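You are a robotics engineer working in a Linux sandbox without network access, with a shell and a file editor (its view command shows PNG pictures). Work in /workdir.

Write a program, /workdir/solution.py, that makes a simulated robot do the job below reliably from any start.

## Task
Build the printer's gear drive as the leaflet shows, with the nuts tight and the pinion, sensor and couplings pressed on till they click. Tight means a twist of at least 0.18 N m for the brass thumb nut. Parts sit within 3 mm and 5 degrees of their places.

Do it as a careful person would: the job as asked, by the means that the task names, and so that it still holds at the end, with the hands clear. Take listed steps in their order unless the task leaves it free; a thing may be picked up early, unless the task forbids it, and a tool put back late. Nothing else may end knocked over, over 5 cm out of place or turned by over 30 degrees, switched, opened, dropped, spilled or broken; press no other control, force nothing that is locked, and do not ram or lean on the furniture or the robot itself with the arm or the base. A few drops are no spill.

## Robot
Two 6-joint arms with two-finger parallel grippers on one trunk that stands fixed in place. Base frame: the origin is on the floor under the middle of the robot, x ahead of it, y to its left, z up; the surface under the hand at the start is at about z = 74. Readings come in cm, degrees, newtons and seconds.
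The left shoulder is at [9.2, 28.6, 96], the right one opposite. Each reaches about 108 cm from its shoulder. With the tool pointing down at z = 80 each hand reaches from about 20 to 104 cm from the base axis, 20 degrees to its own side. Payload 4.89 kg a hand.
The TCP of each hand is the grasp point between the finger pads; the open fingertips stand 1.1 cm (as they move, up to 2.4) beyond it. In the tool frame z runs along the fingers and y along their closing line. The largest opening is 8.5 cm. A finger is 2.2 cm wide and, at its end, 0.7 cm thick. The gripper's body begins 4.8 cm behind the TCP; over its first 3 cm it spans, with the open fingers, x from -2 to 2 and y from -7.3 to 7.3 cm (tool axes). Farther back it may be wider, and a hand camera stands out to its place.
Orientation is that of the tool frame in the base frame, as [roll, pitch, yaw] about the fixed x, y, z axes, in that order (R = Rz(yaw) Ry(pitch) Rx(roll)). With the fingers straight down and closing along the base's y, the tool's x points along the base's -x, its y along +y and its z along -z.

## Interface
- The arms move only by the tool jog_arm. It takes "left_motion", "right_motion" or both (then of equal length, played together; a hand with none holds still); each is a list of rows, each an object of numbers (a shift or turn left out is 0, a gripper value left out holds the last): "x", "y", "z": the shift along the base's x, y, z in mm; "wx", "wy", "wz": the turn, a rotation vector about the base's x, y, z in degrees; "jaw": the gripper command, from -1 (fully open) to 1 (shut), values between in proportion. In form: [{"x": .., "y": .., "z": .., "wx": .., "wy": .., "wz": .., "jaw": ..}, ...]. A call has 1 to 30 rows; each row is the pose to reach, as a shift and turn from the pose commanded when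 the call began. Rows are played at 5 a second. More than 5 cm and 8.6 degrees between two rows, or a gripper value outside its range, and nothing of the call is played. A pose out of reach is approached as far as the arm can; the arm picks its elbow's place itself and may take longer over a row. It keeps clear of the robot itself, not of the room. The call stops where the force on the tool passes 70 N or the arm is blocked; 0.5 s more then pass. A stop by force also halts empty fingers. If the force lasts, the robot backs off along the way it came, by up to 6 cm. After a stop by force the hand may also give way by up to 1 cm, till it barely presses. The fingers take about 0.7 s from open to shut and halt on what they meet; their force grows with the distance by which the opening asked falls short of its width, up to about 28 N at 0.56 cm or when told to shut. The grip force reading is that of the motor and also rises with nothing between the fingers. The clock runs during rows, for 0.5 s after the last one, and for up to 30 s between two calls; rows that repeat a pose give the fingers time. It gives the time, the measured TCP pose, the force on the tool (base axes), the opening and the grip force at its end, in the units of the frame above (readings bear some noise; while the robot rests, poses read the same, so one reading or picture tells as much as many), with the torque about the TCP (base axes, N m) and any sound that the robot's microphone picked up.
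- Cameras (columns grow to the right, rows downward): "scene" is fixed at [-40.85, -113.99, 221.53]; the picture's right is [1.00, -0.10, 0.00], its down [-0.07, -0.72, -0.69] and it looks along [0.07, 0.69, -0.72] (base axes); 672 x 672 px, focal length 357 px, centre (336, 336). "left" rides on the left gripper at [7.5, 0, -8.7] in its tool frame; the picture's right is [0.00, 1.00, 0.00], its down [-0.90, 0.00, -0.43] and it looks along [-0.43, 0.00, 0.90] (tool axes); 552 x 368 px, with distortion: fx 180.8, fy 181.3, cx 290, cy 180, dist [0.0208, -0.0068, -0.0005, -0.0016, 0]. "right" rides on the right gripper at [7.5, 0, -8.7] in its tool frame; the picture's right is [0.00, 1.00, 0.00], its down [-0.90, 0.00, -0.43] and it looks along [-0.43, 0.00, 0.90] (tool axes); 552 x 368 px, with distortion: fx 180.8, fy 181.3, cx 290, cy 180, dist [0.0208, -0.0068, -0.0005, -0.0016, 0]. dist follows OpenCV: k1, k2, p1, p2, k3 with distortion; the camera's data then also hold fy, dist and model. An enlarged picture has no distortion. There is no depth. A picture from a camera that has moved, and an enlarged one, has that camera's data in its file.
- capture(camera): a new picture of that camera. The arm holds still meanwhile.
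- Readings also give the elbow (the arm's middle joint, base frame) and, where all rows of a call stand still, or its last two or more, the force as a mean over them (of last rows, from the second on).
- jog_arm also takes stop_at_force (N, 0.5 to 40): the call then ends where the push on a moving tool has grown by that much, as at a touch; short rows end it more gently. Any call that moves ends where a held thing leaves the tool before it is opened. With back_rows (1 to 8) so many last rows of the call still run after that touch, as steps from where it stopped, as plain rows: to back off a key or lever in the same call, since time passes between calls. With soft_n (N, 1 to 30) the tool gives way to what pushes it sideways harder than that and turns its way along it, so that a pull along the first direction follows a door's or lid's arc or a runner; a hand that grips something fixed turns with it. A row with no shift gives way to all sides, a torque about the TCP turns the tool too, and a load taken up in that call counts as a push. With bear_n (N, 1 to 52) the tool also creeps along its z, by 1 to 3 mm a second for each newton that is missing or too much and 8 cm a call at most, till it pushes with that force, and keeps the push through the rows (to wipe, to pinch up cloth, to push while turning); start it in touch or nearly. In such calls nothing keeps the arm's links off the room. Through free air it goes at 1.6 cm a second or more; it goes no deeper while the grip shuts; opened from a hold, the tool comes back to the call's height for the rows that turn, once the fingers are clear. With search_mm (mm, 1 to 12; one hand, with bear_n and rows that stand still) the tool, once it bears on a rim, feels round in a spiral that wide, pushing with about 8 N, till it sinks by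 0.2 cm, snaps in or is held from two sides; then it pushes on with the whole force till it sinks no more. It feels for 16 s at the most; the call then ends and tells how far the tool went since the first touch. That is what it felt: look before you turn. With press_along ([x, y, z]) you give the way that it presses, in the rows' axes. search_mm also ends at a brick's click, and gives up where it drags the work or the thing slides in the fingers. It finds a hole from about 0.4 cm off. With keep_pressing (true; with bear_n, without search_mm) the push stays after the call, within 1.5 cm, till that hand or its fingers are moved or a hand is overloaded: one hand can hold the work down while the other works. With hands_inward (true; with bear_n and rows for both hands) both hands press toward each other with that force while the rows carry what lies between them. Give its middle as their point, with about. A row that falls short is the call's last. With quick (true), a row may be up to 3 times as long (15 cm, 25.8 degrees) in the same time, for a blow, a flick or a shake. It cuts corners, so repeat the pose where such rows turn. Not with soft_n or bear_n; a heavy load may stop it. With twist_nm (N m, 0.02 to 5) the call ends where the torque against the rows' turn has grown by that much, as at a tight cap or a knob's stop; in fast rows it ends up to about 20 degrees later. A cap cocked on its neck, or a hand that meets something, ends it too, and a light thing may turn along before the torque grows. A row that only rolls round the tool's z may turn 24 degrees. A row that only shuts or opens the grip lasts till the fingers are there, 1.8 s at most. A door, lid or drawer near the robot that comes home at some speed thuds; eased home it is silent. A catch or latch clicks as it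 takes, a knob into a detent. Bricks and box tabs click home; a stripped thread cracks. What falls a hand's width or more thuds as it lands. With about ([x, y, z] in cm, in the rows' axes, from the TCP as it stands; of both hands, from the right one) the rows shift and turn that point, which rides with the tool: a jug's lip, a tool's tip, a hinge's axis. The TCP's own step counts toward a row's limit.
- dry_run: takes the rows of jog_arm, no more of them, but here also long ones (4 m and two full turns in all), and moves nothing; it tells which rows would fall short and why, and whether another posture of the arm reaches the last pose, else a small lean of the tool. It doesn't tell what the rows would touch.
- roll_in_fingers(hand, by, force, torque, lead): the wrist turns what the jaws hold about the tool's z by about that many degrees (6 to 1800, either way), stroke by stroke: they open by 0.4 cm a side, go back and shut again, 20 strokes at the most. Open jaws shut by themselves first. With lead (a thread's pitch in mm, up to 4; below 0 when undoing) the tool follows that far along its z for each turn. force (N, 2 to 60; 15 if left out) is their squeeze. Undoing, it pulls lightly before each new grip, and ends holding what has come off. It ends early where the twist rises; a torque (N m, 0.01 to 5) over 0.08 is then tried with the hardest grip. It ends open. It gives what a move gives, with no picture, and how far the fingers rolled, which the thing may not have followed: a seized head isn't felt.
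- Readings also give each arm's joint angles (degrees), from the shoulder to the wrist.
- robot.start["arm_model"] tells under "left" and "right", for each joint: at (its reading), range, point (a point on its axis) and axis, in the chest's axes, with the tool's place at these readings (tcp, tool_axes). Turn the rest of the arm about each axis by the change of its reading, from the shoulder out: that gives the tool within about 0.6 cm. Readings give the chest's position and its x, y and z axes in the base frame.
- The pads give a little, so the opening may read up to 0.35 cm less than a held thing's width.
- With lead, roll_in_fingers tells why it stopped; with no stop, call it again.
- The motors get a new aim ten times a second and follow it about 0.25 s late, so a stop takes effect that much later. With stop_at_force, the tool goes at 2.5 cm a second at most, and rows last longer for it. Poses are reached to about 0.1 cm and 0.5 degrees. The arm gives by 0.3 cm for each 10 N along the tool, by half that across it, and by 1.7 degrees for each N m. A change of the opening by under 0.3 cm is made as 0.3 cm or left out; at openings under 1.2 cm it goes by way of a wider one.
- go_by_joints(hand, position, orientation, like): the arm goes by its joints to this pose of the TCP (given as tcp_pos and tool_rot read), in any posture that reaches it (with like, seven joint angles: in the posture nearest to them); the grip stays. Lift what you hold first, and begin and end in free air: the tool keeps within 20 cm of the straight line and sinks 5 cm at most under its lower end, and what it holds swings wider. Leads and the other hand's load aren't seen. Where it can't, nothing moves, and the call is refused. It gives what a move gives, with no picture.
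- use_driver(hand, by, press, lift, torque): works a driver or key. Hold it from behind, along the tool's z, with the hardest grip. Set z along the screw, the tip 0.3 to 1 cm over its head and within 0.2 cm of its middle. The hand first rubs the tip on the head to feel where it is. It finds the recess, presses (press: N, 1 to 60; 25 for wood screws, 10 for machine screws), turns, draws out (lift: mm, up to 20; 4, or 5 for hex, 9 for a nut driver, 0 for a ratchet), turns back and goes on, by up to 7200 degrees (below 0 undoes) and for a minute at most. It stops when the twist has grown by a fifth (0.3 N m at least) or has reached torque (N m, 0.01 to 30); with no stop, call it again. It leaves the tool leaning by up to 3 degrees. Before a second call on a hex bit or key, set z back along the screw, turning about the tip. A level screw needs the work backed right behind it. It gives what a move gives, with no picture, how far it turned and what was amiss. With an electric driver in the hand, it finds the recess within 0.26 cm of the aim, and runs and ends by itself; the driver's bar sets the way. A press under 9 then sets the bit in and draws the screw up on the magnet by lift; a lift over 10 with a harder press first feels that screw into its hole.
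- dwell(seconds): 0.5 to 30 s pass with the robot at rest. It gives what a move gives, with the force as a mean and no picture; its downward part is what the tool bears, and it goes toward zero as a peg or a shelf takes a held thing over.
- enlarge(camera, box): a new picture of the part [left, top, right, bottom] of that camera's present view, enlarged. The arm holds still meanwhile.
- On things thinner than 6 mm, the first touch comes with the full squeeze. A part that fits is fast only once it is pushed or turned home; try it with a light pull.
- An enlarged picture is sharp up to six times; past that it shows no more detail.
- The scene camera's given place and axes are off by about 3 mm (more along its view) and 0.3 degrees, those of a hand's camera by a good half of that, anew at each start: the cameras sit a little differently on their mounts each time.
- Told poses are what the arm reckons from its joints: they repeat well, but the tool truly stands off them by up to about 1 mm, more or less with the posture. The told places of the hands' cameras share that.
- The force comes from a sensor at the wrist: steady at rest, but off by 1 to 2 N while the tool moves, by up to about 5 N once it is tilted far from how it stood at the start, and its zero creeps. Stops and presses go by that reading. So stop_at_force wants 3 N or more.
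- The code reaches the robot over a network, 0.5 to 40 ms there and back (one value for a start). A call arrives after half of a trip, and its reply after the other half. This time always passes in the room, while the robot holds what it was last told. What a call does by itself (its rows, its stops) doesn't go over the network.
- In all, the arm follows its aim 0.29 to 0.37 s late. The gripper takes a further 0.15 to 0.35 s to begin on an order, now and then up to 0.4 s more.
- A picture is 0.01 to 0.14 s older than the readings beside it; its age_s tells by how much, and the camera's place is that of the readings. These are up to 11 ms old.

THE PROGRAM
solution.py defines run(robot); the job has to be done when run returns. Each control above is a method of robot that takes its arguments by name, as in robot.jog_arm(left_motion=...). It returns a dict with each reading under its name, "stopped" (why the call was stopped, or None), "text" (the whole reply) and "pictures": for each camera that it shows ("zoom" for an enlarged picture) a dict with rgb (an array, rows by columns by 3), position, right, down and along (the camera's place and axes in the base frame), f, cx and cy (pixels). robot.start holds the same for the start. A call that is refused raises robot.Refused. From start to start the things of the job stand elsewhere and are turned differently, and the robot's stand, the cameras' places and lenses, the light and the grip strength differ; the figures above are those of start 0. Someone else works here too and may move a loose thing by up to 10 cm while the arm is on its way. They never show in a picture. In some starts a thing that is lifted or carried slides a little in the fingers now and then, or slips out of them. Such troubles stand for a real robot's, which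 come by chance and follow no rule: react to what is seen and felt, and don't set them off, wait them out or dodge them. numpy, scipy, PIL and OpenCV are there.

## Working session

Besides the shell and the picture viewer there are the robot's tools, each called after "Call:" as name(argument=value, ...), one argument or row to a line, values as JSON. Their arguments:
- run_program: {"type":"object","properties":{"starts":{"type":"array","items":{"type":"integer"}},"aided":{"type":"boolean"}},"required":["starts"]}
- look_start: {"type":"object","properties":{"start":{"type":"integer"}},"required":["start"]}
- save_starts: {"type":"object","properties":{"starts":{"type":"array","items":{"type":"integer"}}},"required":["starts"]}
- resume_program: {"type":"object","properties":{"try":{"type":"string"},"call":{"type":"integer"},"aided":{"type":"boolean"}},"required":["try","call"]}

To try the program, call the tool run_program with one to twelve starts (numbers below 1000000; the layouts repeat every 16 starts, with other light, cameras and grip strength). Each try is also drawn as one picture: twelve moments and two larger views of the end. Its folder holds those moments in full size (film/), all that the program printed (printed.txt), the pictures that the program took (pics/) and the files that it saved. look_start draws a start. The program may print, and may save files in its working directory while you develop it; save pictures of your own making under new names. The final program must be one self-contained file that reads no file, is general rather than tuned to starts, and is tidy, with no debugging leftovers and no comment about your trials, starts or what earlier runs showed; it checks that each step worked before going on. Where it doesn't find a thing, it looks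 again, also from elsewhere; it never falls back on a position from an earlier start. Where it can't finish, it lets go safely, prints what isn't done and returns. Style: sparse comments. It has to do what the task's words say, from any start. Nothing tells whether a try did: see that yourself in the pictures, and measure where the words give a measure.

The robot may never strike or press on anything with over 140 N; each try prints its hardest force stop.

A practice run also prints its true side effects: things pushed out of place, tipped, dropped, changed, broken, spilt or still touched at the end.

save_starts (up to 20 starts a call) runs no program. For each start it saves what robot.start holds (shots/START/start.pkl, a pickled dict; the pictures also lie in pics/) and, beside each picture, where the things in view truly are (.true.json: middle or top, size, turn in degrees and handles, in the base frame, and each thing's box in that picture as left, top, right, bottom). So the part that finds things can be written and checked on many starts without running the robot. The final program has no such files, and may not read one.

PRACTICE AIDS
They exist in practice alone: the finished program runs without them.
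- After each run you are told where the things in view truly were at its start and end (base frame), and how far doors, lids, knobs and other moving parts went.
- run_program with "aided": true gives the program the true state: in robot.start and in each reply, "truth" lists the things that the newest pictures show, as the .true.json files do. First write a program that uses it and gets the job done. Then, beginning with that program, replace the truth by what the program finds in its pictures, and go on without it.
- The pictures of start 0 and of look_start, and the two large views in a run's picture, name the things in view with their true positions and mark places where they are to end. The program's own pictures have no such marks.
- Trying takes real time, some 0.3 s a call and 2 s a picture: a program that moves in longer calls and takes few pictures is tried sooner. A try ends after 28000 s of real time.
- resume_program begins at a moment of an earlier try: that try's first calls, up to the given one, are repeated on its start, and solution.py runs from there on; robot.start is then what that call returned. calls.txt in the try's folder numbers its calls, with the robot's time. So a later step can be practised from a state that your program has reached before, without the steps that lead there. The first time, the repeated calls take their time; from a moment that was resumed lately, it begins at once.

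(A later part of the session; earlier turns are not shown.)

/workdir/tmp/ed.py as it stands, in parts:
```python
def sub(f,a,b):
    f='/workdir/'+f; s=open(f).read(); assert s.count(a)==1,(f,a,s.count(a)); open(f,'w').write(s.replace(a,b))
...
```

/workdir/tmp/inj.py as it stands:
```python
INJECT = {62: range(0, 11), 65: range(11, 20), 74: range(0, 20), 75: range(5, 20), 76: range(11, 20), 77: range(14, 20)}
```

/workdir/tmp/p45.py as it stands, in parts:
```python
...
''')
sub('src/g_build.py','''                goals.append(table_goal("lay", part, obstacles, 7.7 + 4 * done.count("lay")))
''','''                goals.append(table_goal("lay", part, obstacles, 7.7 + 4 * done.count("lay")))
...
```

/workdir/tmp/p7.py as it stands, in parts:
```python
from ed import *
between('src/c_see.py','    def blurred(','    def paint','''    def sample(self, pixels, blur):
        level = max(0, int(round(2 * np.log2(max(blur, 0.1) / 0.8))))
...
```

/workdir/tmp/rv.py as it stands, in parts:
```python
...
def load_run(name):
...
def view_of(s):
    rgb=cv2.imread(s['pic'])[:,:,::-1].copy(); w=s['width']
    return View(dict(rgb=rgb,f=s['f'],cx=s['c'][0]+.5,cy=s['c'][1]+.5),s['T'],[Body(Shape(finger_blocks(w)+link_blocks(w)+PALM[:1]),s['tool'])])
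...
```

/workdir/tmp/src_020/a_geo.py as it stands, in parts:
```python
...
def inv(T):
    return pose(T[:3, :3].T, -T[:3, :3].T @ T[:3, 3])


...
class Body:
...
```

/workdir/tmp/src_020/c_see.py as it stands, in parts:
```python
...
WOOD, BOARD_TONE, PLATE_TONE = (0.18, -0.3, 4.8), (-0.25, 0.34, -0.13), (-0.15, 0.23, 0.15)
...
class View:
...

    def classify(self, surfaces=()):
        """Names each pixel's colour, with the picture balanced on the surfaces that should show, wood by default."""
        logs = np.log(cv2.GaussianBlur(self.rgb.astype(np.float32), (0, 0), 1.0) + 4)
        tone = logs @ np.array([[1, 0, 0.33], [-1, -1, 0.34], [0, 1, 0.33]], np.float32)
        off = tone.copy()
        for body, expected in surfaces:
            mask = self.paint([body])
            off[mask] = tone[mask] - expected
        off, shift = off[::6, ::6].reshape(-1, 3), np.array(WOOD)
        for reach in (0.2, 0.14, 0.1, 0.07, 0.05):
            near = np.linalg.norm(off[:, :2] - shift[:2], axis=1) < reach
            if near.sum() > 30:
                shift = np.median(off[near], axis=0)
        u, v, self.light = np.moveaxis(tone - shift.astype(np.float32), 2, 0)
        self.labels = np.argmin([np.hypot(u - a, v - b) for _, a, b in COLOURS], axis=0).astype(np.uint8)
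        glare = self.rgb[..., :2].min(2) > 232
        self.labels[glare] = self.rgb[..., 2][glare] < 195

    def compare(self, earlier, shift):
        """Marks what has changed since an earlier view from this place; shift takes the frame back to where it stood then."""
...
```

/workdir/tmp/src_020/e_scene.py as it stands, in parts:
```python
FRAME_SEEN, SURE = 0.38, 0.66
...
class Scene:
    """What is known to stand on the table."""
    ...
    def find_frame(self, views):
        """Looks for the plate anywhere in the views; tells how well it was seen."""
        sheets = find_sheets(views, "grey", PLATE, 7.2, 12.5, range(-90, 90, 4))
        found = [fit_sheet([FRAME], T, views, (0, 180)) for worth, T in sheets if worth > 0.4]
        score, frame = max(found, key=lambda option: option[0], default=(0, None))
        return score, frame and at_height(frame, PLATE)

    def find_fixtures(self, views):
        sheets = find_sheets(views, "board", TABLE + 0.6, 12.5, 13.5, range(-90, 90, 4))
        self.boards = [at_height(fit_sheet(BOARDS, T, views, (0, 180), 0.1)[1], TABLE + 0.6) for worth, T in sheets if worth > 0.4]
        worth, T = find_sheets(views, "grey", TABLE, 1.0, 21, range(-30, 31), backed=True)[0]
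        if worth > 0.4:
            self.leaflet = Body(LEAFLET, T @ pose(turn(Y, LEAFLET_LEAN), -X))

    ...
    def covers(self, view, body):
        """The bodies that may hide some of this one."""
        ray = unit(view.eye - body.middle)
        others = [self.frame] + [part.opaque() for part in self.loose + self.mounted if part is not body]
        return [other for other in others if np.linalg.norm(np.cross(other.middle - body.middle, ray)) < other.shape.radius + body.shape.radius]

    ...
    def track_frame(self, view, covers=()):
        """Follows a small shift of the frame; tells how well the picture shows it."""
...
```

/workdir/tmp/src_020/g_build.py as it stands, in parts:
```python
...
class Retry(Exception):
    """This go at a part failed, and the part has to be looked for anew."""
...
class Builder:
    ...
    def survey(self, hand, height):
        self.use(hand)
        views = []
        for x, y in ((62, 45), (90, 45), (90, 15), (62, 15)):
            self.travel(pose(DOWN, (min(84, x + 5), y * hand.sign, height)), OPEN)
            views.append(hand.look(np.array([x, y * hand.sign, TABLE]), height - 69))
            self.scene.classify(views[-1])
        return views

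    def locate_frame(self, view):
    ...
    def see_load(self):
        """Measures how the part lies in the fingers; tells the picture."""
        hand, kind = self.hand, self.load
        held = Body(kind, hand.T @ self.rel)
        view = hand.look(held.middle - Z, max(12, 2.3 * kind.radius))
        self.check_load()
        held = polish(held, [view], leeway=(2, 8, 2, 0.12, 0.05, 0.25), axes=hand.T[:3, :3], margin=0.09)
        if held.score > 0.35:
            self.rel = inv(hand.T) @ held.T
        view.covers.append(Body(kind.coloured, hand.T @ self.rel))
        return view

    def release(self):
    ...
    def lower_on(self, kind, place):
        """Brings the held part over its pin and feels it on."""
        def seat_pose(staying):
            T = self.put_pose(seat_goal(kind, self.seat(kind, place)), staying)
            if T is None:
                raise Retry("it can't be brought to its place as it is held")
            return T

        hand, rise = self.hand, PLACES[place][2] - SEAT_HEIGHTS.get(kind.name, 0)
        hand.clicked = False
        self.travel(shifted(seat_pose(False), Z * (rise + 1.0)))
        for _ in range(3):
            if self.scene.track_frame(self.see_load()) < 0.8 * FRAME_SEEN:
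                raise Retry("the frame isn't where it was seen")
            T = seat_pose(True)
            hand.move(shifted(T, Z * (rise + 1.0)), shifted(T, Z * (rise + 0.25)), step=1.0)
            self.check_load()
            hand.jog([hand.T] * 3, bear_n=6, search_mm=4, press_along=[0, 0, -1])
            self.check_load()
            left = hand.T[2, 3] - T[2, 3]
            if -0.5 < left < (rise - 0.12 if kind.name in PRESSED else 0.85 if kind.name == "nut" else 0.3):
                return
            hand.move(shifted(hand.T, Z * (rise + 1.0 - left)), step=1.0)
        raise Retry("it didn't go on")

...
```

```bash
cd /workdir && cat src/f_plan.py src/d_hand.py
```

```text
JAW_GAP = 1.0
STEEPEST = 62


@functools.cache
def grasps(kind):
    """Tool poses in the part's frame whose pads lie well on it, with the widths held and the costs."""
    solids = [Rod(s.r - 0.14, s.z0, s.z1) if kind.round and s.teeth else s for s in kind.coloured.solids if not kind.round or s.sharp]
    origin = kind.coloured.middle * [1, 1, 0] * (not kind.round)
    skin = np.concatenate([s.surface(0.07) for s in solids]) - origin
    leans = [0, 7, 13, 20, 30, 38, 45, 52, 60] + [75, 90, 105, 120, 135, 150, 167, 180] * (kind.name != "cover")
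    leans = {sign * lean for lean in leans + [180 - lean for lean in leans] * kind.reversible for sign in (1, -1)}
    found = []
    for spin, lean in itertools.product([0] if kind.round else [90, 270] if kind.name == "cover" else [0, 90], sorted(leans - {-180})):
        R = turn(Z, spin) @ turn(Y, lean) @ DOWN
        x, y, z, height = np.c_[skin @ R, skin[:, 2]][skin @ R[:, 1] > 0.2].T
        for aside in np.arange(-3.6, 3.7, 0.3):
            under, best = abs(x - aside) < 1.22, {}
            if not under.any():
                continue
            px, py, pz, ph = x[under] - aside, y[under], z[under], height[under]
            for tip in np.arange(pz.min() + 0.4, min(pz.min() + 3.3, pz.max() + 0.3), 0.1 if abs(R[2, 2]) > 0.9 else 0.15):
                half = py[pz < tip + 0.14].max()
                touch = (py > half - 0.008) & (pz < tip - 0.05 - 0.1 * abs(R[2, 0])) & (abs(px) < 0.95)
                held, key = np.ptp(ph[touch]) if touch.any() else 0, round(half, 1)
                crest = not kind.round or any(abs(s.r - half) < 0.02 for s in solids)
                if crest and held > max(0.25, best.get(key, 0) + 0.03) and best.get(key, 0) < 1.3:
                    best[key] = held
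                    cost = 1.5 * max(0, 1.1 - held) + 0.9 * abs(px[touch].mean()) + 0.5 * half
                    found.append((pose(R, origin + R @ [aside, 0, tip - tip_reach(2 * half)]), round(2 * half, 1), cost))
    return [np.array(column) for column in zip(*found, *face_grasps(solids) if kind.round else ())]


def face_grasps(solids):
    """Grips along a round part's axis: on a wheel's faces, or from end to end."""
    for tip in {round(s.r - depth, 1) for s in solids for depth in (0.6, 1.0)}:
        held = sorted((s for s in solids if s.r > tip - 0.3), key=lambda s: s.z0)
        width, depth = held[-1].z1 - held[0].z0, min(held[0].r, held[-1].r) - tip
        if depth > 0.5 and width > 0.7 and max(s.r for s in held) - tip < 3.3:
            for side, aside in itertools.product((90, -90), (-0.6, 0, 0.6)):
                T = pose(turn(Y, side) @ DOWN @ turn(Z, 90), Z * (held[0].z0 + width / 2))
                yield T @ pose(p=(aside, 0, -tip - tip_reach(width))), round(width, 1), 3.5 - depth + abs(aside)


@functools.cache
def hull(width):
    """Points on the gripper as it shuts on this width, with the room that each needs."""
    fingers = [s.surface(0.37) for s in finger_blocks(width + JAW_GAP)] + [s.corners() for s in finger_blocks(width)[::2]]
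    rest = [s.surface(1.2) for s in link_blocks(width + JAW_GAP) + PALM]
    return np.concatenate(fingers + rest), np.repeat([0, 0.5], [sum(map(len, fingers)), sum(map(len, rest))])


def spread_out(poses, points):
    return (points @ poses[:, :3, :3].transpose(0, 2, 1) + poses[:, None, :3, 3]).reshape(-1, 3)


def tilt(poses):
    return angle(poses[..., :3, 2], -Z)


class Obstacles:
    def __init__(self, bodies):
        self.boxes = [(body, body.corners().min(0), body.corners().max(0)) for body in bodies]

    def distance(self, points, reach=2.5):
        gaps = np.full(len(points), reach)
        least, most = points.min(0, initial=np.inf) - reach, points.max(0, initial=-np.inf) + reach
        for body, low, high in self.boxes:
            if (low < most).all() and (high > least).all():
                near = np.flatnonzero(((points > low - reach) & (points < high + reach)).all(1))
                if len(near):
                    gaps[near] = np.minimum(gaps[near], body.distance(points[near]) - 0.8 * (body.shape is LEAFLET))
        return gaps

    def gap(self, points, reach=2.5):
        return np.minimum(self.distance(points, reach), points[:, 2] - TABLE)

    def clearance(self, hand, poses, width, load=None):
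        """The least room round the gripper, the wrist and a load (points in the tool's frame) at each pose."""
        points, room = hull(round(width, 1))
        gaps = [self.gap(spread_out(poses, points)).reshape(len(poses), -1) - room,
                self.gap(hand.posture(poses)[3].reshape(-1, 3), 12.0).reshape(len(poses), -1) - 9.0]
        if load is not None:
            gaps.append(self.distance(spread_out(poses, load)).reshape(len(poses), -1))
        return np.concatenate(gaps, axis=1).min(1)

    def crowding(self, hand, T, width, load=None, wanted=0.3, way=np.zeros(3)):
        """The cost of the lack of room at a pose and a little way off it."""
        gap = self.clearance(hand, np.array([T, shifted(T, way)][:1 + way.any()]), width, load).min()
        return np.inf if gap < 0.06 else 3 * max(0, wanted - gap)


def cheapest(bounds, extra, tries=300):
    """The index and cost of the least bounds[i] + extra(i), where extra is dear and never negative."""
    best = None, np.inf
    for i in np.argsort(bounds):
        if not bounds[i] < best[1] - 0.05 or tries < 0:
            break
        more = extra(i)
        if more is not None:
            best, tries = min(best, (i, bounds[i] + more), key=lambda option: option[1]), tries - 1
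    return best


Goal = namedtuple("Goal", "name poses costs")
Plan = namedtuple("Plan", "cost hand T rel width goal")


def seat_goal(kind, seat):
    poses = (seat @ kind.spins[:, None] @ kind.ends).reshape(-1, 4, 4)
    return Goal("seat", poses, np.zeros(len(poses)))


def table_goal(name, part, obstacles, penalty=0.0, lift=0.0):
    """Poses on free table in front of the robot, to "stand" a part in, to "lay" it in or to "carry" it to as it is."""
    kind, lean = part.shape, angle(part.axis, Z)
    spots = np.array(list(itertools.product((58, 62, 66), range(-15, 16, 5), [TABLE + lift])))
    room = obstacles.distance(spots + Z, 10.0) - min(kind.radius, 5)
    costs = np.linalg.norm(spots - part.middle, axis=1) / 80 + abs(spots[:, 1]) / 25 + np.maximum(0, 6 - room) / 2
    chosen = np.argsort(costs)[:4]
    laid = 90 if not kind.round else max(45, lean - 95) if lean > 110 else lean if lean > 40 else 90
    tilts = [0] if name == "stand" else (45, 60, 90, 125) if kind.name in GEARS else [laid]
    turns = [part.T[:3, :3]] if name == "carry" else [turn(Y, degrees) for degrees in tilts]
    rests = np.concatenate([(SPINS[:, None] @ pose(R, -Z * (kind.corners @ R[2]).min()) @ kind.ends).reshape(-1, 4, 4) for R in turns])
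    poses = np.concatenate([pose(p=spot) @ rests for spot in spots[chosen]])
    lying = (1 + poses[:, 0, 2]) / 2 + 2 * (kind.name in GEARS) * (0.7 - poses[:, 2, 2] ** (1 + kind.reversible))
    return Goal(name, poses, penalty + np.repeat(costs[chosen], len(rests)) + lying * (name == "lay"))


def slope_cost(slopes, goal, slack=0):
    steepest, cost = (21, (slopes / 10) ** 2) if goal.name == "seat" else (STEEPEST, slopes / 60)
    return np.where(slopes < steepest + slack, cost, np.inf)


def put_pose(hand, kind, rel, width, goal, obstacles, slack=0, staying=False):
    """The best tool pose, and its cost, for setting a part held at rel down at this goal."""
    poses = goal.poses @ inv(rel)
    costs = goal.costs + slope_cost(tilt(poses), goal, slack) + hand.strain(poses, slack)
    costs = costs + staying * (turned(poses, hand.T) / 30 + np.linalg.norm((poses - hand.T)[:, :2, 3], axis=1) / 3)
    load = None if goal.name == "seat" else apply(rel, 1.1 * kind.skin)
    i, cost = cheapest(costs, lambda i: obstacles.crowding(hand, poses[i], width, load, 0.25, 2.7 * Z), 24)
    return None if i is None else poses[i], cost


def plan_grasp(hands, active, part, goals, obstacles, staying=False, jitter=0.0):
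    """The best way to take a part so that it can be put at one of the goals."""
    kind = part.kind
    holds, widths, costs = grasps(kind)
    poses = ((part.T @ kind.spins)[:, None] @ holds).reshape(-1, 4, 4)
    which = np.tile(np.arange(len(holds)), len(kind.spins))
    poses, which = poses[tilt(poses) < STEEPEST], which[tilt(poses) < STEEPEST]
    half = widths[which] / 2
    tips = np.stack([np.stack([np.full_like(half, x), side * (half + out), tip_reach(2 * half)], -1)
                     for x in (-1.1, 1.1) for side in (-1, 1) for out in (0, JAW_GAP / 2 + 0.7)], 1)
    room = obstacles.gap(spread_out(poses, tips), 0.5).reshape(-1, 8).min(1)
    poses, which, room = poses[room > 0.06], which[room > 0.06], room[room > 0.06]
    tight = 3 * np.maximum(0, 0.3 - room)
    base = costs[which] + tilt(poses) / 60 + tight + jitter * np.random.random(len(poses))
    best = Plan(np.inf, *[None] * 5)
    for goal, hand in itertools.product(goals, hands):
        least = np.min([slope_cost(tilt(T @ holds), goal) for T in goal.poses[:len(kind.ends)]], axis=0) + goal.costs.min()

        @functools.cache
        def onward(b):
            return put_pose(hand, kind, inv(holds[b]), widths[b], goal, obstacles)[1] - least[b]

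        def extra(i):
            if bounds[i] + onward(which[i]) < best.cost:
                return onward(which[i]) + obstacles.crowding(hand, poses[i], widths[which[i]], way=-2.2 * poses[i, :3, 2]) - tight[i]

        bounds = base + least[which] + hand.strain(poses) + (0.5 + staying) * (hand is not active)
        bounds += (hand is active) * turned(poses, hand.T) / (40 if staying else 400)
        bounds[hand.posture(backed(poses, 4.5))[0] < 13] = np.inf
        for share in (1, 0.1):
            sample = (bounds < best.cost) & (np.random.random(len(bounds)) < share)
            i, cost = cheapest(np.where(sample, bounds, np.inf), extra, 600)
            if cost < best.cost:
                best = Plan(cost, hand, poses[i], inv(holds[which[i]]), widths[which[i]], goal)
    return best if best.hand else None


def viewpoint(hand, point, distance, obstacles, yaws=range(-120, 121, 15), slants=(0, 10, 20, 30), like=None):
    """A tool pose whose camera looks down on the point, and its cost."""
    out = unit((point - hand.shoulder) * [1, 1, 0])
    poses, costs = [], []
    for lean, yaw, slant in itertools.product((0, 12, 24, 36), yaws, slants):
        R = turn(np.cross(out, Z), lean) @ turn(Z, yaw) @ DOWN
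        ray = R @ turn(Y, -slant) @ Z
        poses.append(pose(R, point - ray * distance - R @ MOUNT[:3, 3]))
        costs.append(angle(ray, -Z) / 20 + lean / 100)
    poses = np.array(poses)
    costs = costs + hand.strain(poses) + turned(poses, hand.T if like is None else like) / 200
    i, cost = cheapest(costs, lambda i: obstacles.crowding(hand, poses[i], 3.0, wanted=1.8))
    return None if i is None else poses[i], cost


def hindrance(hand, part, width, obstacles, way):
    """How much the gripper and a part that moves with it would rub on other things along these shifts."""
    steps = np.concatenate([np.linspace(a, b, int(np.linalg.norm(b - a) / 0.3) + 2)[1:] for a, b in zip([0 * Z] + way, way)])
    poses = np.array([shifted(hand.T, step) for step in steps])
    room = obstacles.clearance(hand, poses, width, apply(inv(hand.T) @ part.T, part.kind.skin))
    return np.maximum(0.1 - room, 0).sum() + 0.004 * len(steps)


def way_out(hand, part, width, obstacles):
    """The shifts that take a part that was just gripped clear of what is round it and over it."""
    if hindrance(hand, part, width, obstacles, [4 * Z]) < 0.2:
        return [4 * Z]
    ways = [[4 * way] for way in [Z, -hand.T[:3, 2], part.axis, -part.axis, *unit(Z + circle(8))] if way[2] > 0.3]
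    ways += [[slide + 0.15 * Z, slide + 4 * Z] for far in (0.8, 2, 3.5) for slide in far * circle(12)]
    return min(ways, key=lambda way: hindrance(hand, part, width, obstacles, way))


def way_to_open(hand, part, obstacles):
    """The slide that takes a part to where the fingers have more room."""
    def cost(slide):
        room = obstacles.distance(part.middle + slide + 0.5 * Z + circle(12) * (part.kind.radius + 0.5), 0.5)
        return hindrance(hand, part, 0, obstacles, [0.15 * Z, slide + 0.15 * Z]) - 3 * room.mean() + 0.5 * np.random.random()

    return min(3 * circle(24), key=cost)


def route(hand, goal, width, obstacles, load=None):
    """The stops of a low, clear way from the tool's pose to the goal."""
    start, best = hand.T, (-np.inf, None)
    points = np.concatenate([hull(round(width, 1))[0]] + ([] if load is None else [load]))
    far = np.linalg.norm((start - goal)[:2, 3]) > 6
    floors = [TABLE + 4.6 - (points @ T[2, :3]).min() if far else max(start[2, 3], goal[2, 3]) for T in (start, goal)]
    wanted = min(1.2, obstacles.clearance(hand, np.array([start, goal]), width, load).min() - 0.05) if not far else 1.2
    for rise, back in sorted(itertools.product((0, 1, 2, 3.5, 5, 7, 10, 15, 22), (0, 8, 20)), key=sum):
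        up, over = (hand.within_reach(shifted(T, Z * max(0, floor + rise - T[2, 3]))) for T, floor in zip((start, goal), floors))
        stops = [up] + [shifted(T, -X * back) for T in (up, over) if back] + [over]
        poses = np.array([T for a, b in zip(stops, stops[1:]) for T in hand.between(a, b, 1.2)])
        bend, lean = hand.posture(poses)[:2]
        gap = obstacles.clearance(hand, poses, width, load).min() - 5 * ((bend.min() < 12) | (abs(lean).max() > 68))
        if gap > best[0]:
            best = gap, stops + [goal]
        if gap >= wanted:
            break
    stops = best[1]
    return [T for T, before in zip(stops, [start] + stops) if abs(T - before).max() > 0.01] or [goal]


DOWN = np.diag([-1.0, 1.0, -1.0])
MOUNT = pose(turn(Y, -25.45) @ turn(Z, 90), (7.5, 0, -8.7))


def tip_reach(width):
    """How far the fingertips stand beyond the TCP: they swing out on their links as they shut."""
    return 1.1 + 0.935 * (np.sqrt(5.715 ** 2 - (width / 2 - 0.49) ** 2) - 4.3)


def finger_blocks(width):
    tip, w = tip_reach(width), width / 2
    return [block for s in (-1, 1) for block in (Block(-1.1, 1.1, s * w, s * (w + 0.7), tip - 3.8, tip),
                                                 Block(-0.8, 0.8, s * (w + 0.7), s * (w + 1.35), tip - 3.8, tip - 0.6))]


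def link_blocks(width):
    tip, w = tip_reach(width), width / 2
    return [block for s in (-1, 1) for block in (Block(-1.4, 1.4, s * w, s * (w + 3.0), tip - 5.6, tip - 3.8),
                                                 Block(-1.9, 1.9, s * min(w, 1.5), s * (6.2 + 0.26 * w), -7.8, tip - 5.6))]


PALM = [Block(-2, 2, -4.3, 4.3, -8.5, -4.8), Rod(3.9, -19, -8.3), Block(-5.8, -3.7, -1.8, 1.8, -11.4, -7.4),
        Block(3.7, 9.6, -2.2, 2.2, -11.8, -7.6)]


class Hand:
    def __init__(self, robot, side):
        self.robot, self.side = robot, side
        self.sign = 1 if side == "left" else -1
        model = robot.start["arm_model"][side]
        used = [i for i, axis in enumerate(model["axis"]) if any(axis)]
        points, axes = np.array(model["point"])[used], unit(np.array(model["axis"])[used])
        self.shoulder = points[0] + robot.start["chest position"]
        self.upper, self.fore = (np.linalg.norm(np.cross(points[i + 1] - points[i], axes[1])) for i in (1, 2))
        self.aside = (points[4] - points[0]) @ axes[1]
        self.neck = abs((points[5] - points[4]) @ axes[4])
        self.length = abs((model["tcp"] - points[4]) @ axes[5])
        self.mount, self.offset, self.clicked = MOUNT, np.zeros(3), False
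        self.note(robot.start)

    def note(self, reply):
        def get(name):
            return np.array(reply[f"{self.side}_{name}"])

        self.T = pose(Rotation.from_euler("xyz", get("tool_rot"), degrees=True).as_matrix(), get("tcp_pos") + self.offset)
        self.width = float(get("width"))
        self.clicked |= bool(re.search("heard:.*(snap|click)", reply["text"]))
        return reply

    def posture(self, T):
        """For tool poses: the elbow's bend, the wrist's side lean and roll, and the middles of the wrist's housings."""
        x, z = T[..., :3, 0], T[..., :3, 2]
        wrist = T[..., :3, 3] - self.length * z - self.shoulder
        heading = np.arctan2(wrist[..., 1], wrist[..., 0]) - np.arcsin(self.aside / np.hypot(wrist[..., 0], wrist[..., 1]))
        across = np.stack([-np.sin(heading), np.cos(heading), 0 * heading], -1)
        neck = unit(np.cross(z, across))
        knuckle = wrist - self.neck * neck
        span = dot(knuckle, knuckle) - self.aside ** 2
        bend = np.arccos(np.clip((span - self.upper ** 2 - self.fore ** 2) / (2 * self.upper * self.fore), -1, 1))
        roll = np.arctan2(-dot(x, np.cross(z, neck)), -dot(x, neck))
        housings = np.stack([wrist, knuckle, knuckle - self.aside * across], -2) + self.shoulder
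        return np.degrees(bend), 90 - angle(z, across), np.degrees(roll), housings

    def strain(self, T, slack=0):
        """0 for an easy pose, more toward the arm's limits, infinite past them."""
        bend, lean, roll, _ = self.posture(T)
        fine = (bend > 22 - slack) & (bend < 140) & (abs(lean) < 58 + slack) & (abs(roll) < 165 + slack) & (self.sign * T[..., 1, 3] > -26)
        return np.where(fine, np.maximum(0, 40 - bend) / 18 + (roll / 180) ** 2, np.inf)

    def within_reach(self, T):
        while self.posture(T)[0] < 16:
            T = shifted(T, 0.3 * unit((self.shoulder - T[:3, 3]) * [1, 1, 0]))
        return T

    def between(self, start, end, step):
        """Poses along the straight way, with the wrist rolling within its range."""
        way, sweep = end[:3, 3] - start[:3, 3], rotvec(swing(start[:3, 2], end[:3, 2]))
        first, last = self.posture(np.array([start, end]))[2]

        def at(share):
            T = pose(turn(sweep, share) @ start[:3, :3], start[:3, 3] + share * way)
            return T @ pose(turn(Z, first + share * (last - first) - self.posture(T)[2]))

        n = max(1, int(np.ceil(np.linalg.norm(way) / step)))
        while True:
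            poses = [at(share) for share in np.linspace(0, 1, n + 1)]
            most = turned(np.array(poses[1:]), np.array(poses[:-1])).max()
            if most < 8:
                return poses[1:]
            n = int(np.ceil(n * most / 7.8))

    def jog(self, poses, width=None, **options):
        jaw = {} if width is None else {"jaw": float(np.clip(1 - width / 4.27, -1, 1))}
        rows = []
        for T in poses:
            change = np.r_[10 * (T[:3, 3] - self.T[:3, 3]), rotvec(T[:3, :3] @ self.T[:3, :3].T)]
            rows.append(dict(zip(("x", "y", "z", "wx", "wy", "wz"), change.round(3).tolist()), **jaw))
        return self.note(self.robot.jog_arm(**{self.side + "_motion": rows}, **options))

    def move(self, *stops, width=None, step=4.0, **options):
        """Goes straight from pose to pose; false if something stopped it."""
        poses = [T for start, end in zip((self.T,) + stops, stops) for T in self.between(start, end, step) + [end]]
        while poses:
            n = sum(1 for _ in itertools.takewhile(lambda T: turned(T, self.T) < 165, poses[:30]))
            if self.jog(poses[:n], width, **options)["stopped"] or not self.at(poses[n - 1]):
                return False
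            poses = poses[n:]
        return True

    def at(self, T):
        return np.linalg.norm((T - self.T)[:3, 3]) < 0.6 and turned(T, self.T) < 3

    def grip(self, width):
        self.jog([self.T] * 2, width)

    def press(self, forces):
        """Bears down harder and harder, till a click is heard."""
        for force in forces:
            if not self.clicked:
                self.jog([self.T] * 5, bear_n=force, press_along=[0, 0, -1])

    def look(self, point, span):
        """An enlarged picture that shows about span cm round the point."""
        d = apply(inv(self.T @ self.mount), point)
        lens = self.robot.start["pictures"][self.side]
        size = np.array(lens["rgb"].shape[1::-1])
        depth = max(d[2], 1.0)
        half = np.clip(lens["f"] * span / depth * np.linalg.norm(d) / depth / size[1], 1 / 6, 1) * size / 2
        middle = np.clip(d[:2] / depth * lens["f"] + [lens["cx"], lens["cy"]], half, size - half)
        reply = self.robot.enlarge(camera=self.side, box=np.r_[middle - half, middle + half].round().astype(int).tolist())
        if f"{self.side}_tcp_pos" in reply:
            self.note(reply)
        gripper = Body(Shape(finger_blocks(self.width) + link_blocks(self.width) + PALM[:1]), self.T)
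        return View(reply["pictures"]["zoom"], self.T @ self.mount, [gripper])
```

```bash
cd /workdir/tmp && cat > e1.py <<'EOF'
from ed import *
sub('src/g_build.py','''        """Measures how the part lies in the fingers; tells the picture."""''','''        """Measures how the part lies in the fingers; tells the picture, and whether the part was made out in it."""''')
sub('src/g_build.py','''        if held.score > 0.35:
            self.rel = inv(hand.T) @ held.T
        view.covers.append(Body(kind.coloured, hand.T @ self.rel))
        return view
''','''        if seen := held.score > 0.35:
            self.rel = inv(hand.T) @ held.T
        view.covers.append(Body(kind.coloured, hand.T @ self.rel))
        return view, seen
''')
sub('src/g_build.py','''            if self.scene.track_frame(self.see_load()) < 0.8 * FRAME_SEEN:
''','''            view, seen = self.see_load()
            if not seen:
                raise Retry("it has shifted in the fingers")
            if self.scene.track_frame(view) < 0.8 * FRAME_SEEN:
''')
sub('src/g_build.py','''            self.scene.classify(views[-1])
        return views
''','''        balance = np.median([view.classify() for view in views], axis=0)
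        for view in views:
            view.classify(wood=balance, reach=0.1)
        return views
''')
sub('src/c_see.py','''    def classify(self, surfaces=()):
        """Names each pixel's colour, with the picture balanced on the surfaces that should show, wood by default."""''','''    def classify(self, surfaces=(), wood=WOOD, reach=0.2):
        """Names each pixel's colour, balanced on the surfaces that should show, wood by default; tells the wood's tone."""''')
sub('src/c_see.py','''        off, shift = off[::6, ::6].reshape(-1, 3), np.array(WOOD)
        for reach in (0.2, 0.14, 0.1, 0.07, 0.05):
            near = np.linalg.norm(off[:, :2] - shift[:2], axis=1) < reach
''','''        off, shift = off[::6, ::6].reshape(-1, 3), np.array(wood)
        for radius in np.minimum(reach, (0.2, 0.14, 0.1, 0.07, 0.05)):
            near = np.linalg.norm(off[:, :2] - shift[:2], axis=1) < radius
''')
sub('src/c_see.py','''        self.labels[glare] = self.rgb[..., 2][glare] < 195
''','''        self.labels[glare] = self.rgb[..., 2][glare] < 195
        return shift
''')
EOF
python e1.py; cd ..; grep -n "\.plate" src/*.py; cat tmp/t47.py; cat tmp/debug.py | head -80; grep -n "see_load\|classify" tmp/debug.py tmp/fake.py tmp/inj.py
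```

```text
src/e_scene.py:72:    return np.where(view.plate & (evidence != 0) & (view.light > min(kind.shade[1], 0.4 * kind.shade[1] - 0.15)), np.float32(-1), evidence)
src/e_scene.py:184:        view.plate = view.paint([self.frame] * bool(self.frame))
src/e_scene.py:203:            bare = view.plate & shows & ~other & ~view.paint(solid + [pins], 0.15)
from rv import *
import time
ims=[]
for r in sys.argv[1:]:
    st=load_run(r); sc=Scene(); vs=[view_of(s) for s in st[:8]]
    for v in vs: sc.classify(v)
    out=[]
    for name,views in (('R',vs[:4]),('L',vs[4:]),('B',vs)):
        t=time.time(); sh=find_sheets(views,'grey',PLATE,7.2,12.5,range(-90,90,4))
        out.append(name+' '+' '.join(f"{w:.2f}@{T[0,3]:.0f},{T[1,3]:.0f}->{fit_sheet([FRAME],T,views,(0,180))[0]:.2f}" for w,T in sh))
    print(r,' | '.join(out))
    if r.endswith('78'):
        pal=np.array([(128,128,128),(0,255,255),(0,200,200),(60,120,180),(60,120,180),(200,120,60),(200,120,60)]+[(0,0,255)]*7,np.uint8)
        ims+=[pal[v.labels][::-1,::-1] for v in (vs[2],vs[3],vs[6])]; print(vs[2].rgb[100,400],vs[2].rgb[50,300],vs[2].rgb[150,500])
if ims: sheet(ims,3,'m0.png')


import os, pickle, time, traceback
_log = open("log.txt", "w", buffering=1); _dump = open("states.pkl", "wb"); _T0 = time.time(); _B = []; _N = [0, 0.0]; LIMIT = [5400]
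def say(*a): print(f"[{_N[0]} {_N[1]:.0f}s {time.time() - _T0:.0f}r]", *a, file=_log)
def _f(v, n=2): return np.round(np.asarray(v, float), n).tolist()
def _desc(p): return f"{p.shape.name} {_f(p.middle)} tilt {angle(p.axis, Z):.0f} sc {getattr(p, 'score', 0):.2f}"
class _Robot:
    def __init__(self, r): self.r, self.start, self.Refused = r, r.start, r.Refused
    def __getattr__(self, name):
        def call(**k):
            if time.time() - _T0 > LIMIT[0]: raise RuntimeError('time limit')
            rep = getattr(self.r, name)(**k); _N[0] += 1; _N[1] = rep.get("time_s", _N[1])
            side = "left" if "left_motion" in k or k.get("hand") == "left" else "right"
            extra = [l for l in rep["text"].split("\n") if not l.startswith(("left_", "right_", "chest", "time_s")) and "joints allow" not in l]
            opts = {a: b for a, b in k.items() if not a.endswith("_motion") and a != "press_along"}
            if name != "enlarge" and (extra or opts):
                say("    ", name, side, opts, _f(rep[side + "_tcp_pos"]), "F", _f(rep[side + "_force"], 1), "Tz", rep[side + "_torque"][2], "w", rep[side + "_width"], " | ".join(extra).replace("the commanded pose", "tcp")[:400])
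            return rep
        return call
def _wrap(owner, name, after=None, before=None):
    old = getattr(owner, name) if isinstance(owner, type) else owner[name]
    def new(*a, **k):
        if before: before(*a, **k)
        t = time.process_time()
        try: out = old(*a, **k)
        except (Retry, Stuck) as e:
            if not getattr(e, "said", 0): say("!!", name, e); e.said = 1
            raise
        if after: after(out, time.process_time() - t, *a, **k)
        return out
    setattr(owner, name, new) if isinstance(owner, type) else owner.__setitem__(name, new)
def _state(view, dt, hand, point, span):
    b = _B[0]; sc = b.scene; P = lambda ps: [(p.kind.name, p.T, p.score) for p in ps]
    pickle.dump(dict(n=_N[0], side=hand.side, tool=hand.T, width=hand.width, T=view.T, f=view.f, c=view.centre, point=point, span=span, frame=sc.frame and sc.frame.T, loose=P(sc.loose), mounted=P(sc.mounted),
                     boards=[(BOARDS.index(x.shape), x.T) for x in sc.boards], leaflet=sc.leaflet and sc.leaflet.T, load=b.load and b.load.name, rel=b.rel), _dump); _dump.flush()
_wrap(Hand, "look", _state)
_wrap(Builder, "__init__", lambda o, dt, b, r: _B.append(b))
_wrap(Builder, "prepare", lambda o, dt, b: say("prepared", _f(b.scene.frame.T[:3, 3]), [_f(h.offset) for h in b.hands], "missing", [(k.name, b.scene.missing(k)) for k in KINDS.values() if b.scene.missing(k)], f"cpu {dt:.0f}"))
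_wrap(Builder, "mount", None, lambda b, k, p: say("==", k.name, p))
_wrap(Scene, "examine", lambda o, dt, s, p, v: say("  examine", len(v), _desc(o) if o else "GONE " + _desc(p), f"cpu {dt:.1f}"))
_wrap(globals(), "plan_grasp", lambda o, dt, *a: say("  plan", o and (o.hand.side, o.goal.name, f"cost {o.cost:.2f} w {o.width} tilt {tilt(o.T):.0f} lean {tilt(inv(o.rel)):.0f} tip {_f(apply(inv(o.rel), Z * tip_reach(o.width)))}"), f"cpu {dt:.1f}"))
_rel = [None]
_wrap(Builder, "see_load", lambda o, dt, b: say("  load", f"w {b.held_width}", _f(apply(b.rel, b.load.middle) - apply(_rel[0], b.load.middle)), _f(rotvec(b.rel[:3, :3] @ _rel[0][:3, :3].T), 1)), lambda b: _rel.__setitem__(0, b.rel))
_wrap(Scene, "track_frame", lambda o, dt, s, *a: say("  frame", _f(s.frame.T[:2, 3]), _f(rotvec(s.frame.T[:3, :3])[2]), f"sc {o:.2f}"))
_wrap(Scene, "find_frame", lambda o, dt, s, *a: say("  find_frame", _f(o[0]), o[1] and _f(o[1].T[:3, 3])))
_wrap(Builder, "release", lambda o, dt, b: say("  released", _f(apply(inv(b.scene.frame.T), o.T[:3, 3])), f"tilt {angle(o.axis, Z):.0f}"))
def _shown(o, dt, b, part, place, felt):
    n = len(b.scene.mounted); v = b.overview.view; nxt = [Part(Body(KINDS[k], b.seat(KINDS[k], p))) for k, p in STEPS[n:n + 1]]
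    say("  verified", part.kind.name, _f(b.scene.shows(b.scene.mounted[-1], v)), "absent", [(q.kind.name, _f(b.scene.shows(q, v))) for q in nxt]); v.blurs.clear()
_wrap(Builder, "verify", _shown)
_wrap(Builder, "review", lambda o, dt, b, k: say("  review", [_desc(p) for p in b.scene.loose if np.linalg.norm(p.middle - b.scene.frame.T[:3, 3]) < 17], f"cpu {dt:.1f}"))
_wrap(Builder, "find", lambda o, dt, b, k, a: a and say("  found", _desc(o), "missing", b.scene.missing(k)))
for _n in ("pick", "lower_on", "push_home", "tighten", "set_down", "travel", "inspect", "approach", "calibrate", "fit_part"): _wrap(Builder, _n)
_run = run
def run(robot):
    try: _run(_Robot(robot))
    except Exception: say(traceback.format_exc()); print(traceback.format_exc()[-600:])
    import resource; say("end cpu", round(time.process_time()), "MB", resource.getrusage(0).ru_maxrss // 1024)
tmp/debug.py:44:_wrap(Builder, "see_load", lambda o, dt, b: say("  load", f"w {b.held_width}", _f(apply(b.rel, b.load.middle) - apply(_rel[0], b.load.middle)), _f(rotvec(b.rel[:3, :3] @ _rel[0][:3, :3].T), 1)), lambda b: _rel.__setitem__(0, b.rel))
tmp/fake.py:38:Builder.see_load=lambda b:None
```

```bash
cd /workdir/tmp && sed -i 's/Builder.see_load=lambda b:None/Builder.see_load=lambda b:(None,True)/' fake.py && cat > t49.py <<'EOF'
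from rv import *
for r in sys.argv[1:]:
    st=load_run(r); sc=Scene(); vs=[view_of(s) for s in st[:8]]
    out=[]
    for name,views in (('R',vs[:4]),('L',vs[4:])):
        b=np.median([v.classify() for v in views],axis=0)
        for v in views: v.classify(wood=b,reach=0.1)
        s,f=sc.find_frame(views)
        out.append(f"{name} {s:.2f} {f and f.T[:2,3].round(1)}")
    sc.find_fixtures(vs)
    print(r,' | '.join(out), len(sc.boards), sc.leaflet and sc.leaflet.T[:2,3].round(1), flush=True)
EOF
ls ../runs | grep -E "^0(19|20)" | tr '\n' ' '; timeout 550 python t49.py $(ls ../runs | grep -E "^020")
```

```text
019_start62 019_start63 019_start64 019_start65 019_start66 019_start67 019_start68 019_start69 019_start70 019_start71 019_start72 019_start73 020_start62 020_start65 020_start68 020_start70 020_start74 020_start75 020_start76 020_start77 020_start78 020_start79 020_start80 020_start81 020_start62 R 0.75 [81.8 -6.2] | L 0.21 [62.  60.5] 2 [ 98. -18.]
020_start65 R 0.77 [81.8 -6.2] | L 0.20 [62.  59.8] 2 [98.5 -7.5]
020_start68 R 0.78 [82.1  3.5] | L 0.80 [81.9  3.5] 2 [99.   2.5]
020_start70 R 0.76 [81.6  3.9] | L 0.79 [82.   3.7] 2 [98.5  1.5]
020_start74 R 0.82 [86.9 -6.3] | L 0.21 [62.  60.5] 2 [102.    1.1]
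020_start75 R 0.78 [81.7  8.7] | L 0.76 [81.8  8.8] 2 [97.  9.]
020_start76 R 0.82 [86.9 -1.2] | L 0.83 [86.7 -1.5] 2 [103.   -6.4]
020_start77 R 0.76 [81.8 -1.3] | L 0.78 [81.9 -1.4] 2 [97.5 -3.9]
020_start78 R 0.78 [81.8 -6.1] | L 0.20 [62.  60.5] 2 [ 98.  -17.5]
020_start79 R 0.79 [81.8 -1.2] | L 0.78 [81.9 -1.3] 2 [98. -1.]
020_start80 R 0.76 [81.6  8.6] | L 0.77 [82.1  8.8] 2 [98.5  4.5]
020_start81 R 0.77 [81.8 -6.3] | L 0.19 [62.  60.3] 2 [98.5 -7.5]
```

```bash
cd /workdir/tmp && timeout 400 python fake.py 0 10 2>&1 | tail -12 | cut -c1-200
```

```text
  rows time 551 cpu 24
layout 10
    sensor [ 78.4 -41.5  75.2] 90 ('right', 'stand', 'cost 7.89 w 2.6 tilt 30 lean 60 tip [0.35 0.   1.24] gap 0.31') 0.0
    pinion [ 79.2 -46.6  75.5] 92 ('right', 'stand', 'cost 8.55 w 1.2 tilt 41 lean 52 tip [0.31 0.   1.38] gap 0.21') 0.2
    idler [99.4 28.7 75.5] 21 ('left', 'stand', 'cost 5.94 w 1.2 tilt 18 lean 38 tip [0.46 0.   1.84] gap 0.75') 0.1
    main [86.4 23.2 75.9] 0 ('left', 'seat', 'cost 3.21 w 1.2 tilt 7 lean 7 tip [-0.55  0.    2.  ] gap 1.01') 0.3
    step [95.4 18.9 75.9] 0 ('left', 'stand', 'cost 6.26 w 1.2 tilt 13 lean 13 tip [0.1  0.   2.24] gap 1.96') 0.2
    bridge [75.9 36.  75.9] 0 ('left', 'seat', 'cost 3.77 w 1.2 tilt 13 lean 13 tip [0.1  0.   2.24] gap 1.96') 0.3
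    fuser [82.3 38.  75.6] 50 ('left', 'seat', 'cost 3.07 w 1.2 tilt 44 lean 7 tip [0.05 0.   2.07] gap 0.71') 0.1
      COLL -0.0 [85.834 -7.796 83.12 ]
    coupling [ 62.6 -32.6  74.8] 0 ('right', 'seat', 'cost 3.43 w 1.8 tilt 13 lean 13 tip [0.19 0.   0.52] gap 0.27') 0.4
  rows time 589 cpu 36
```

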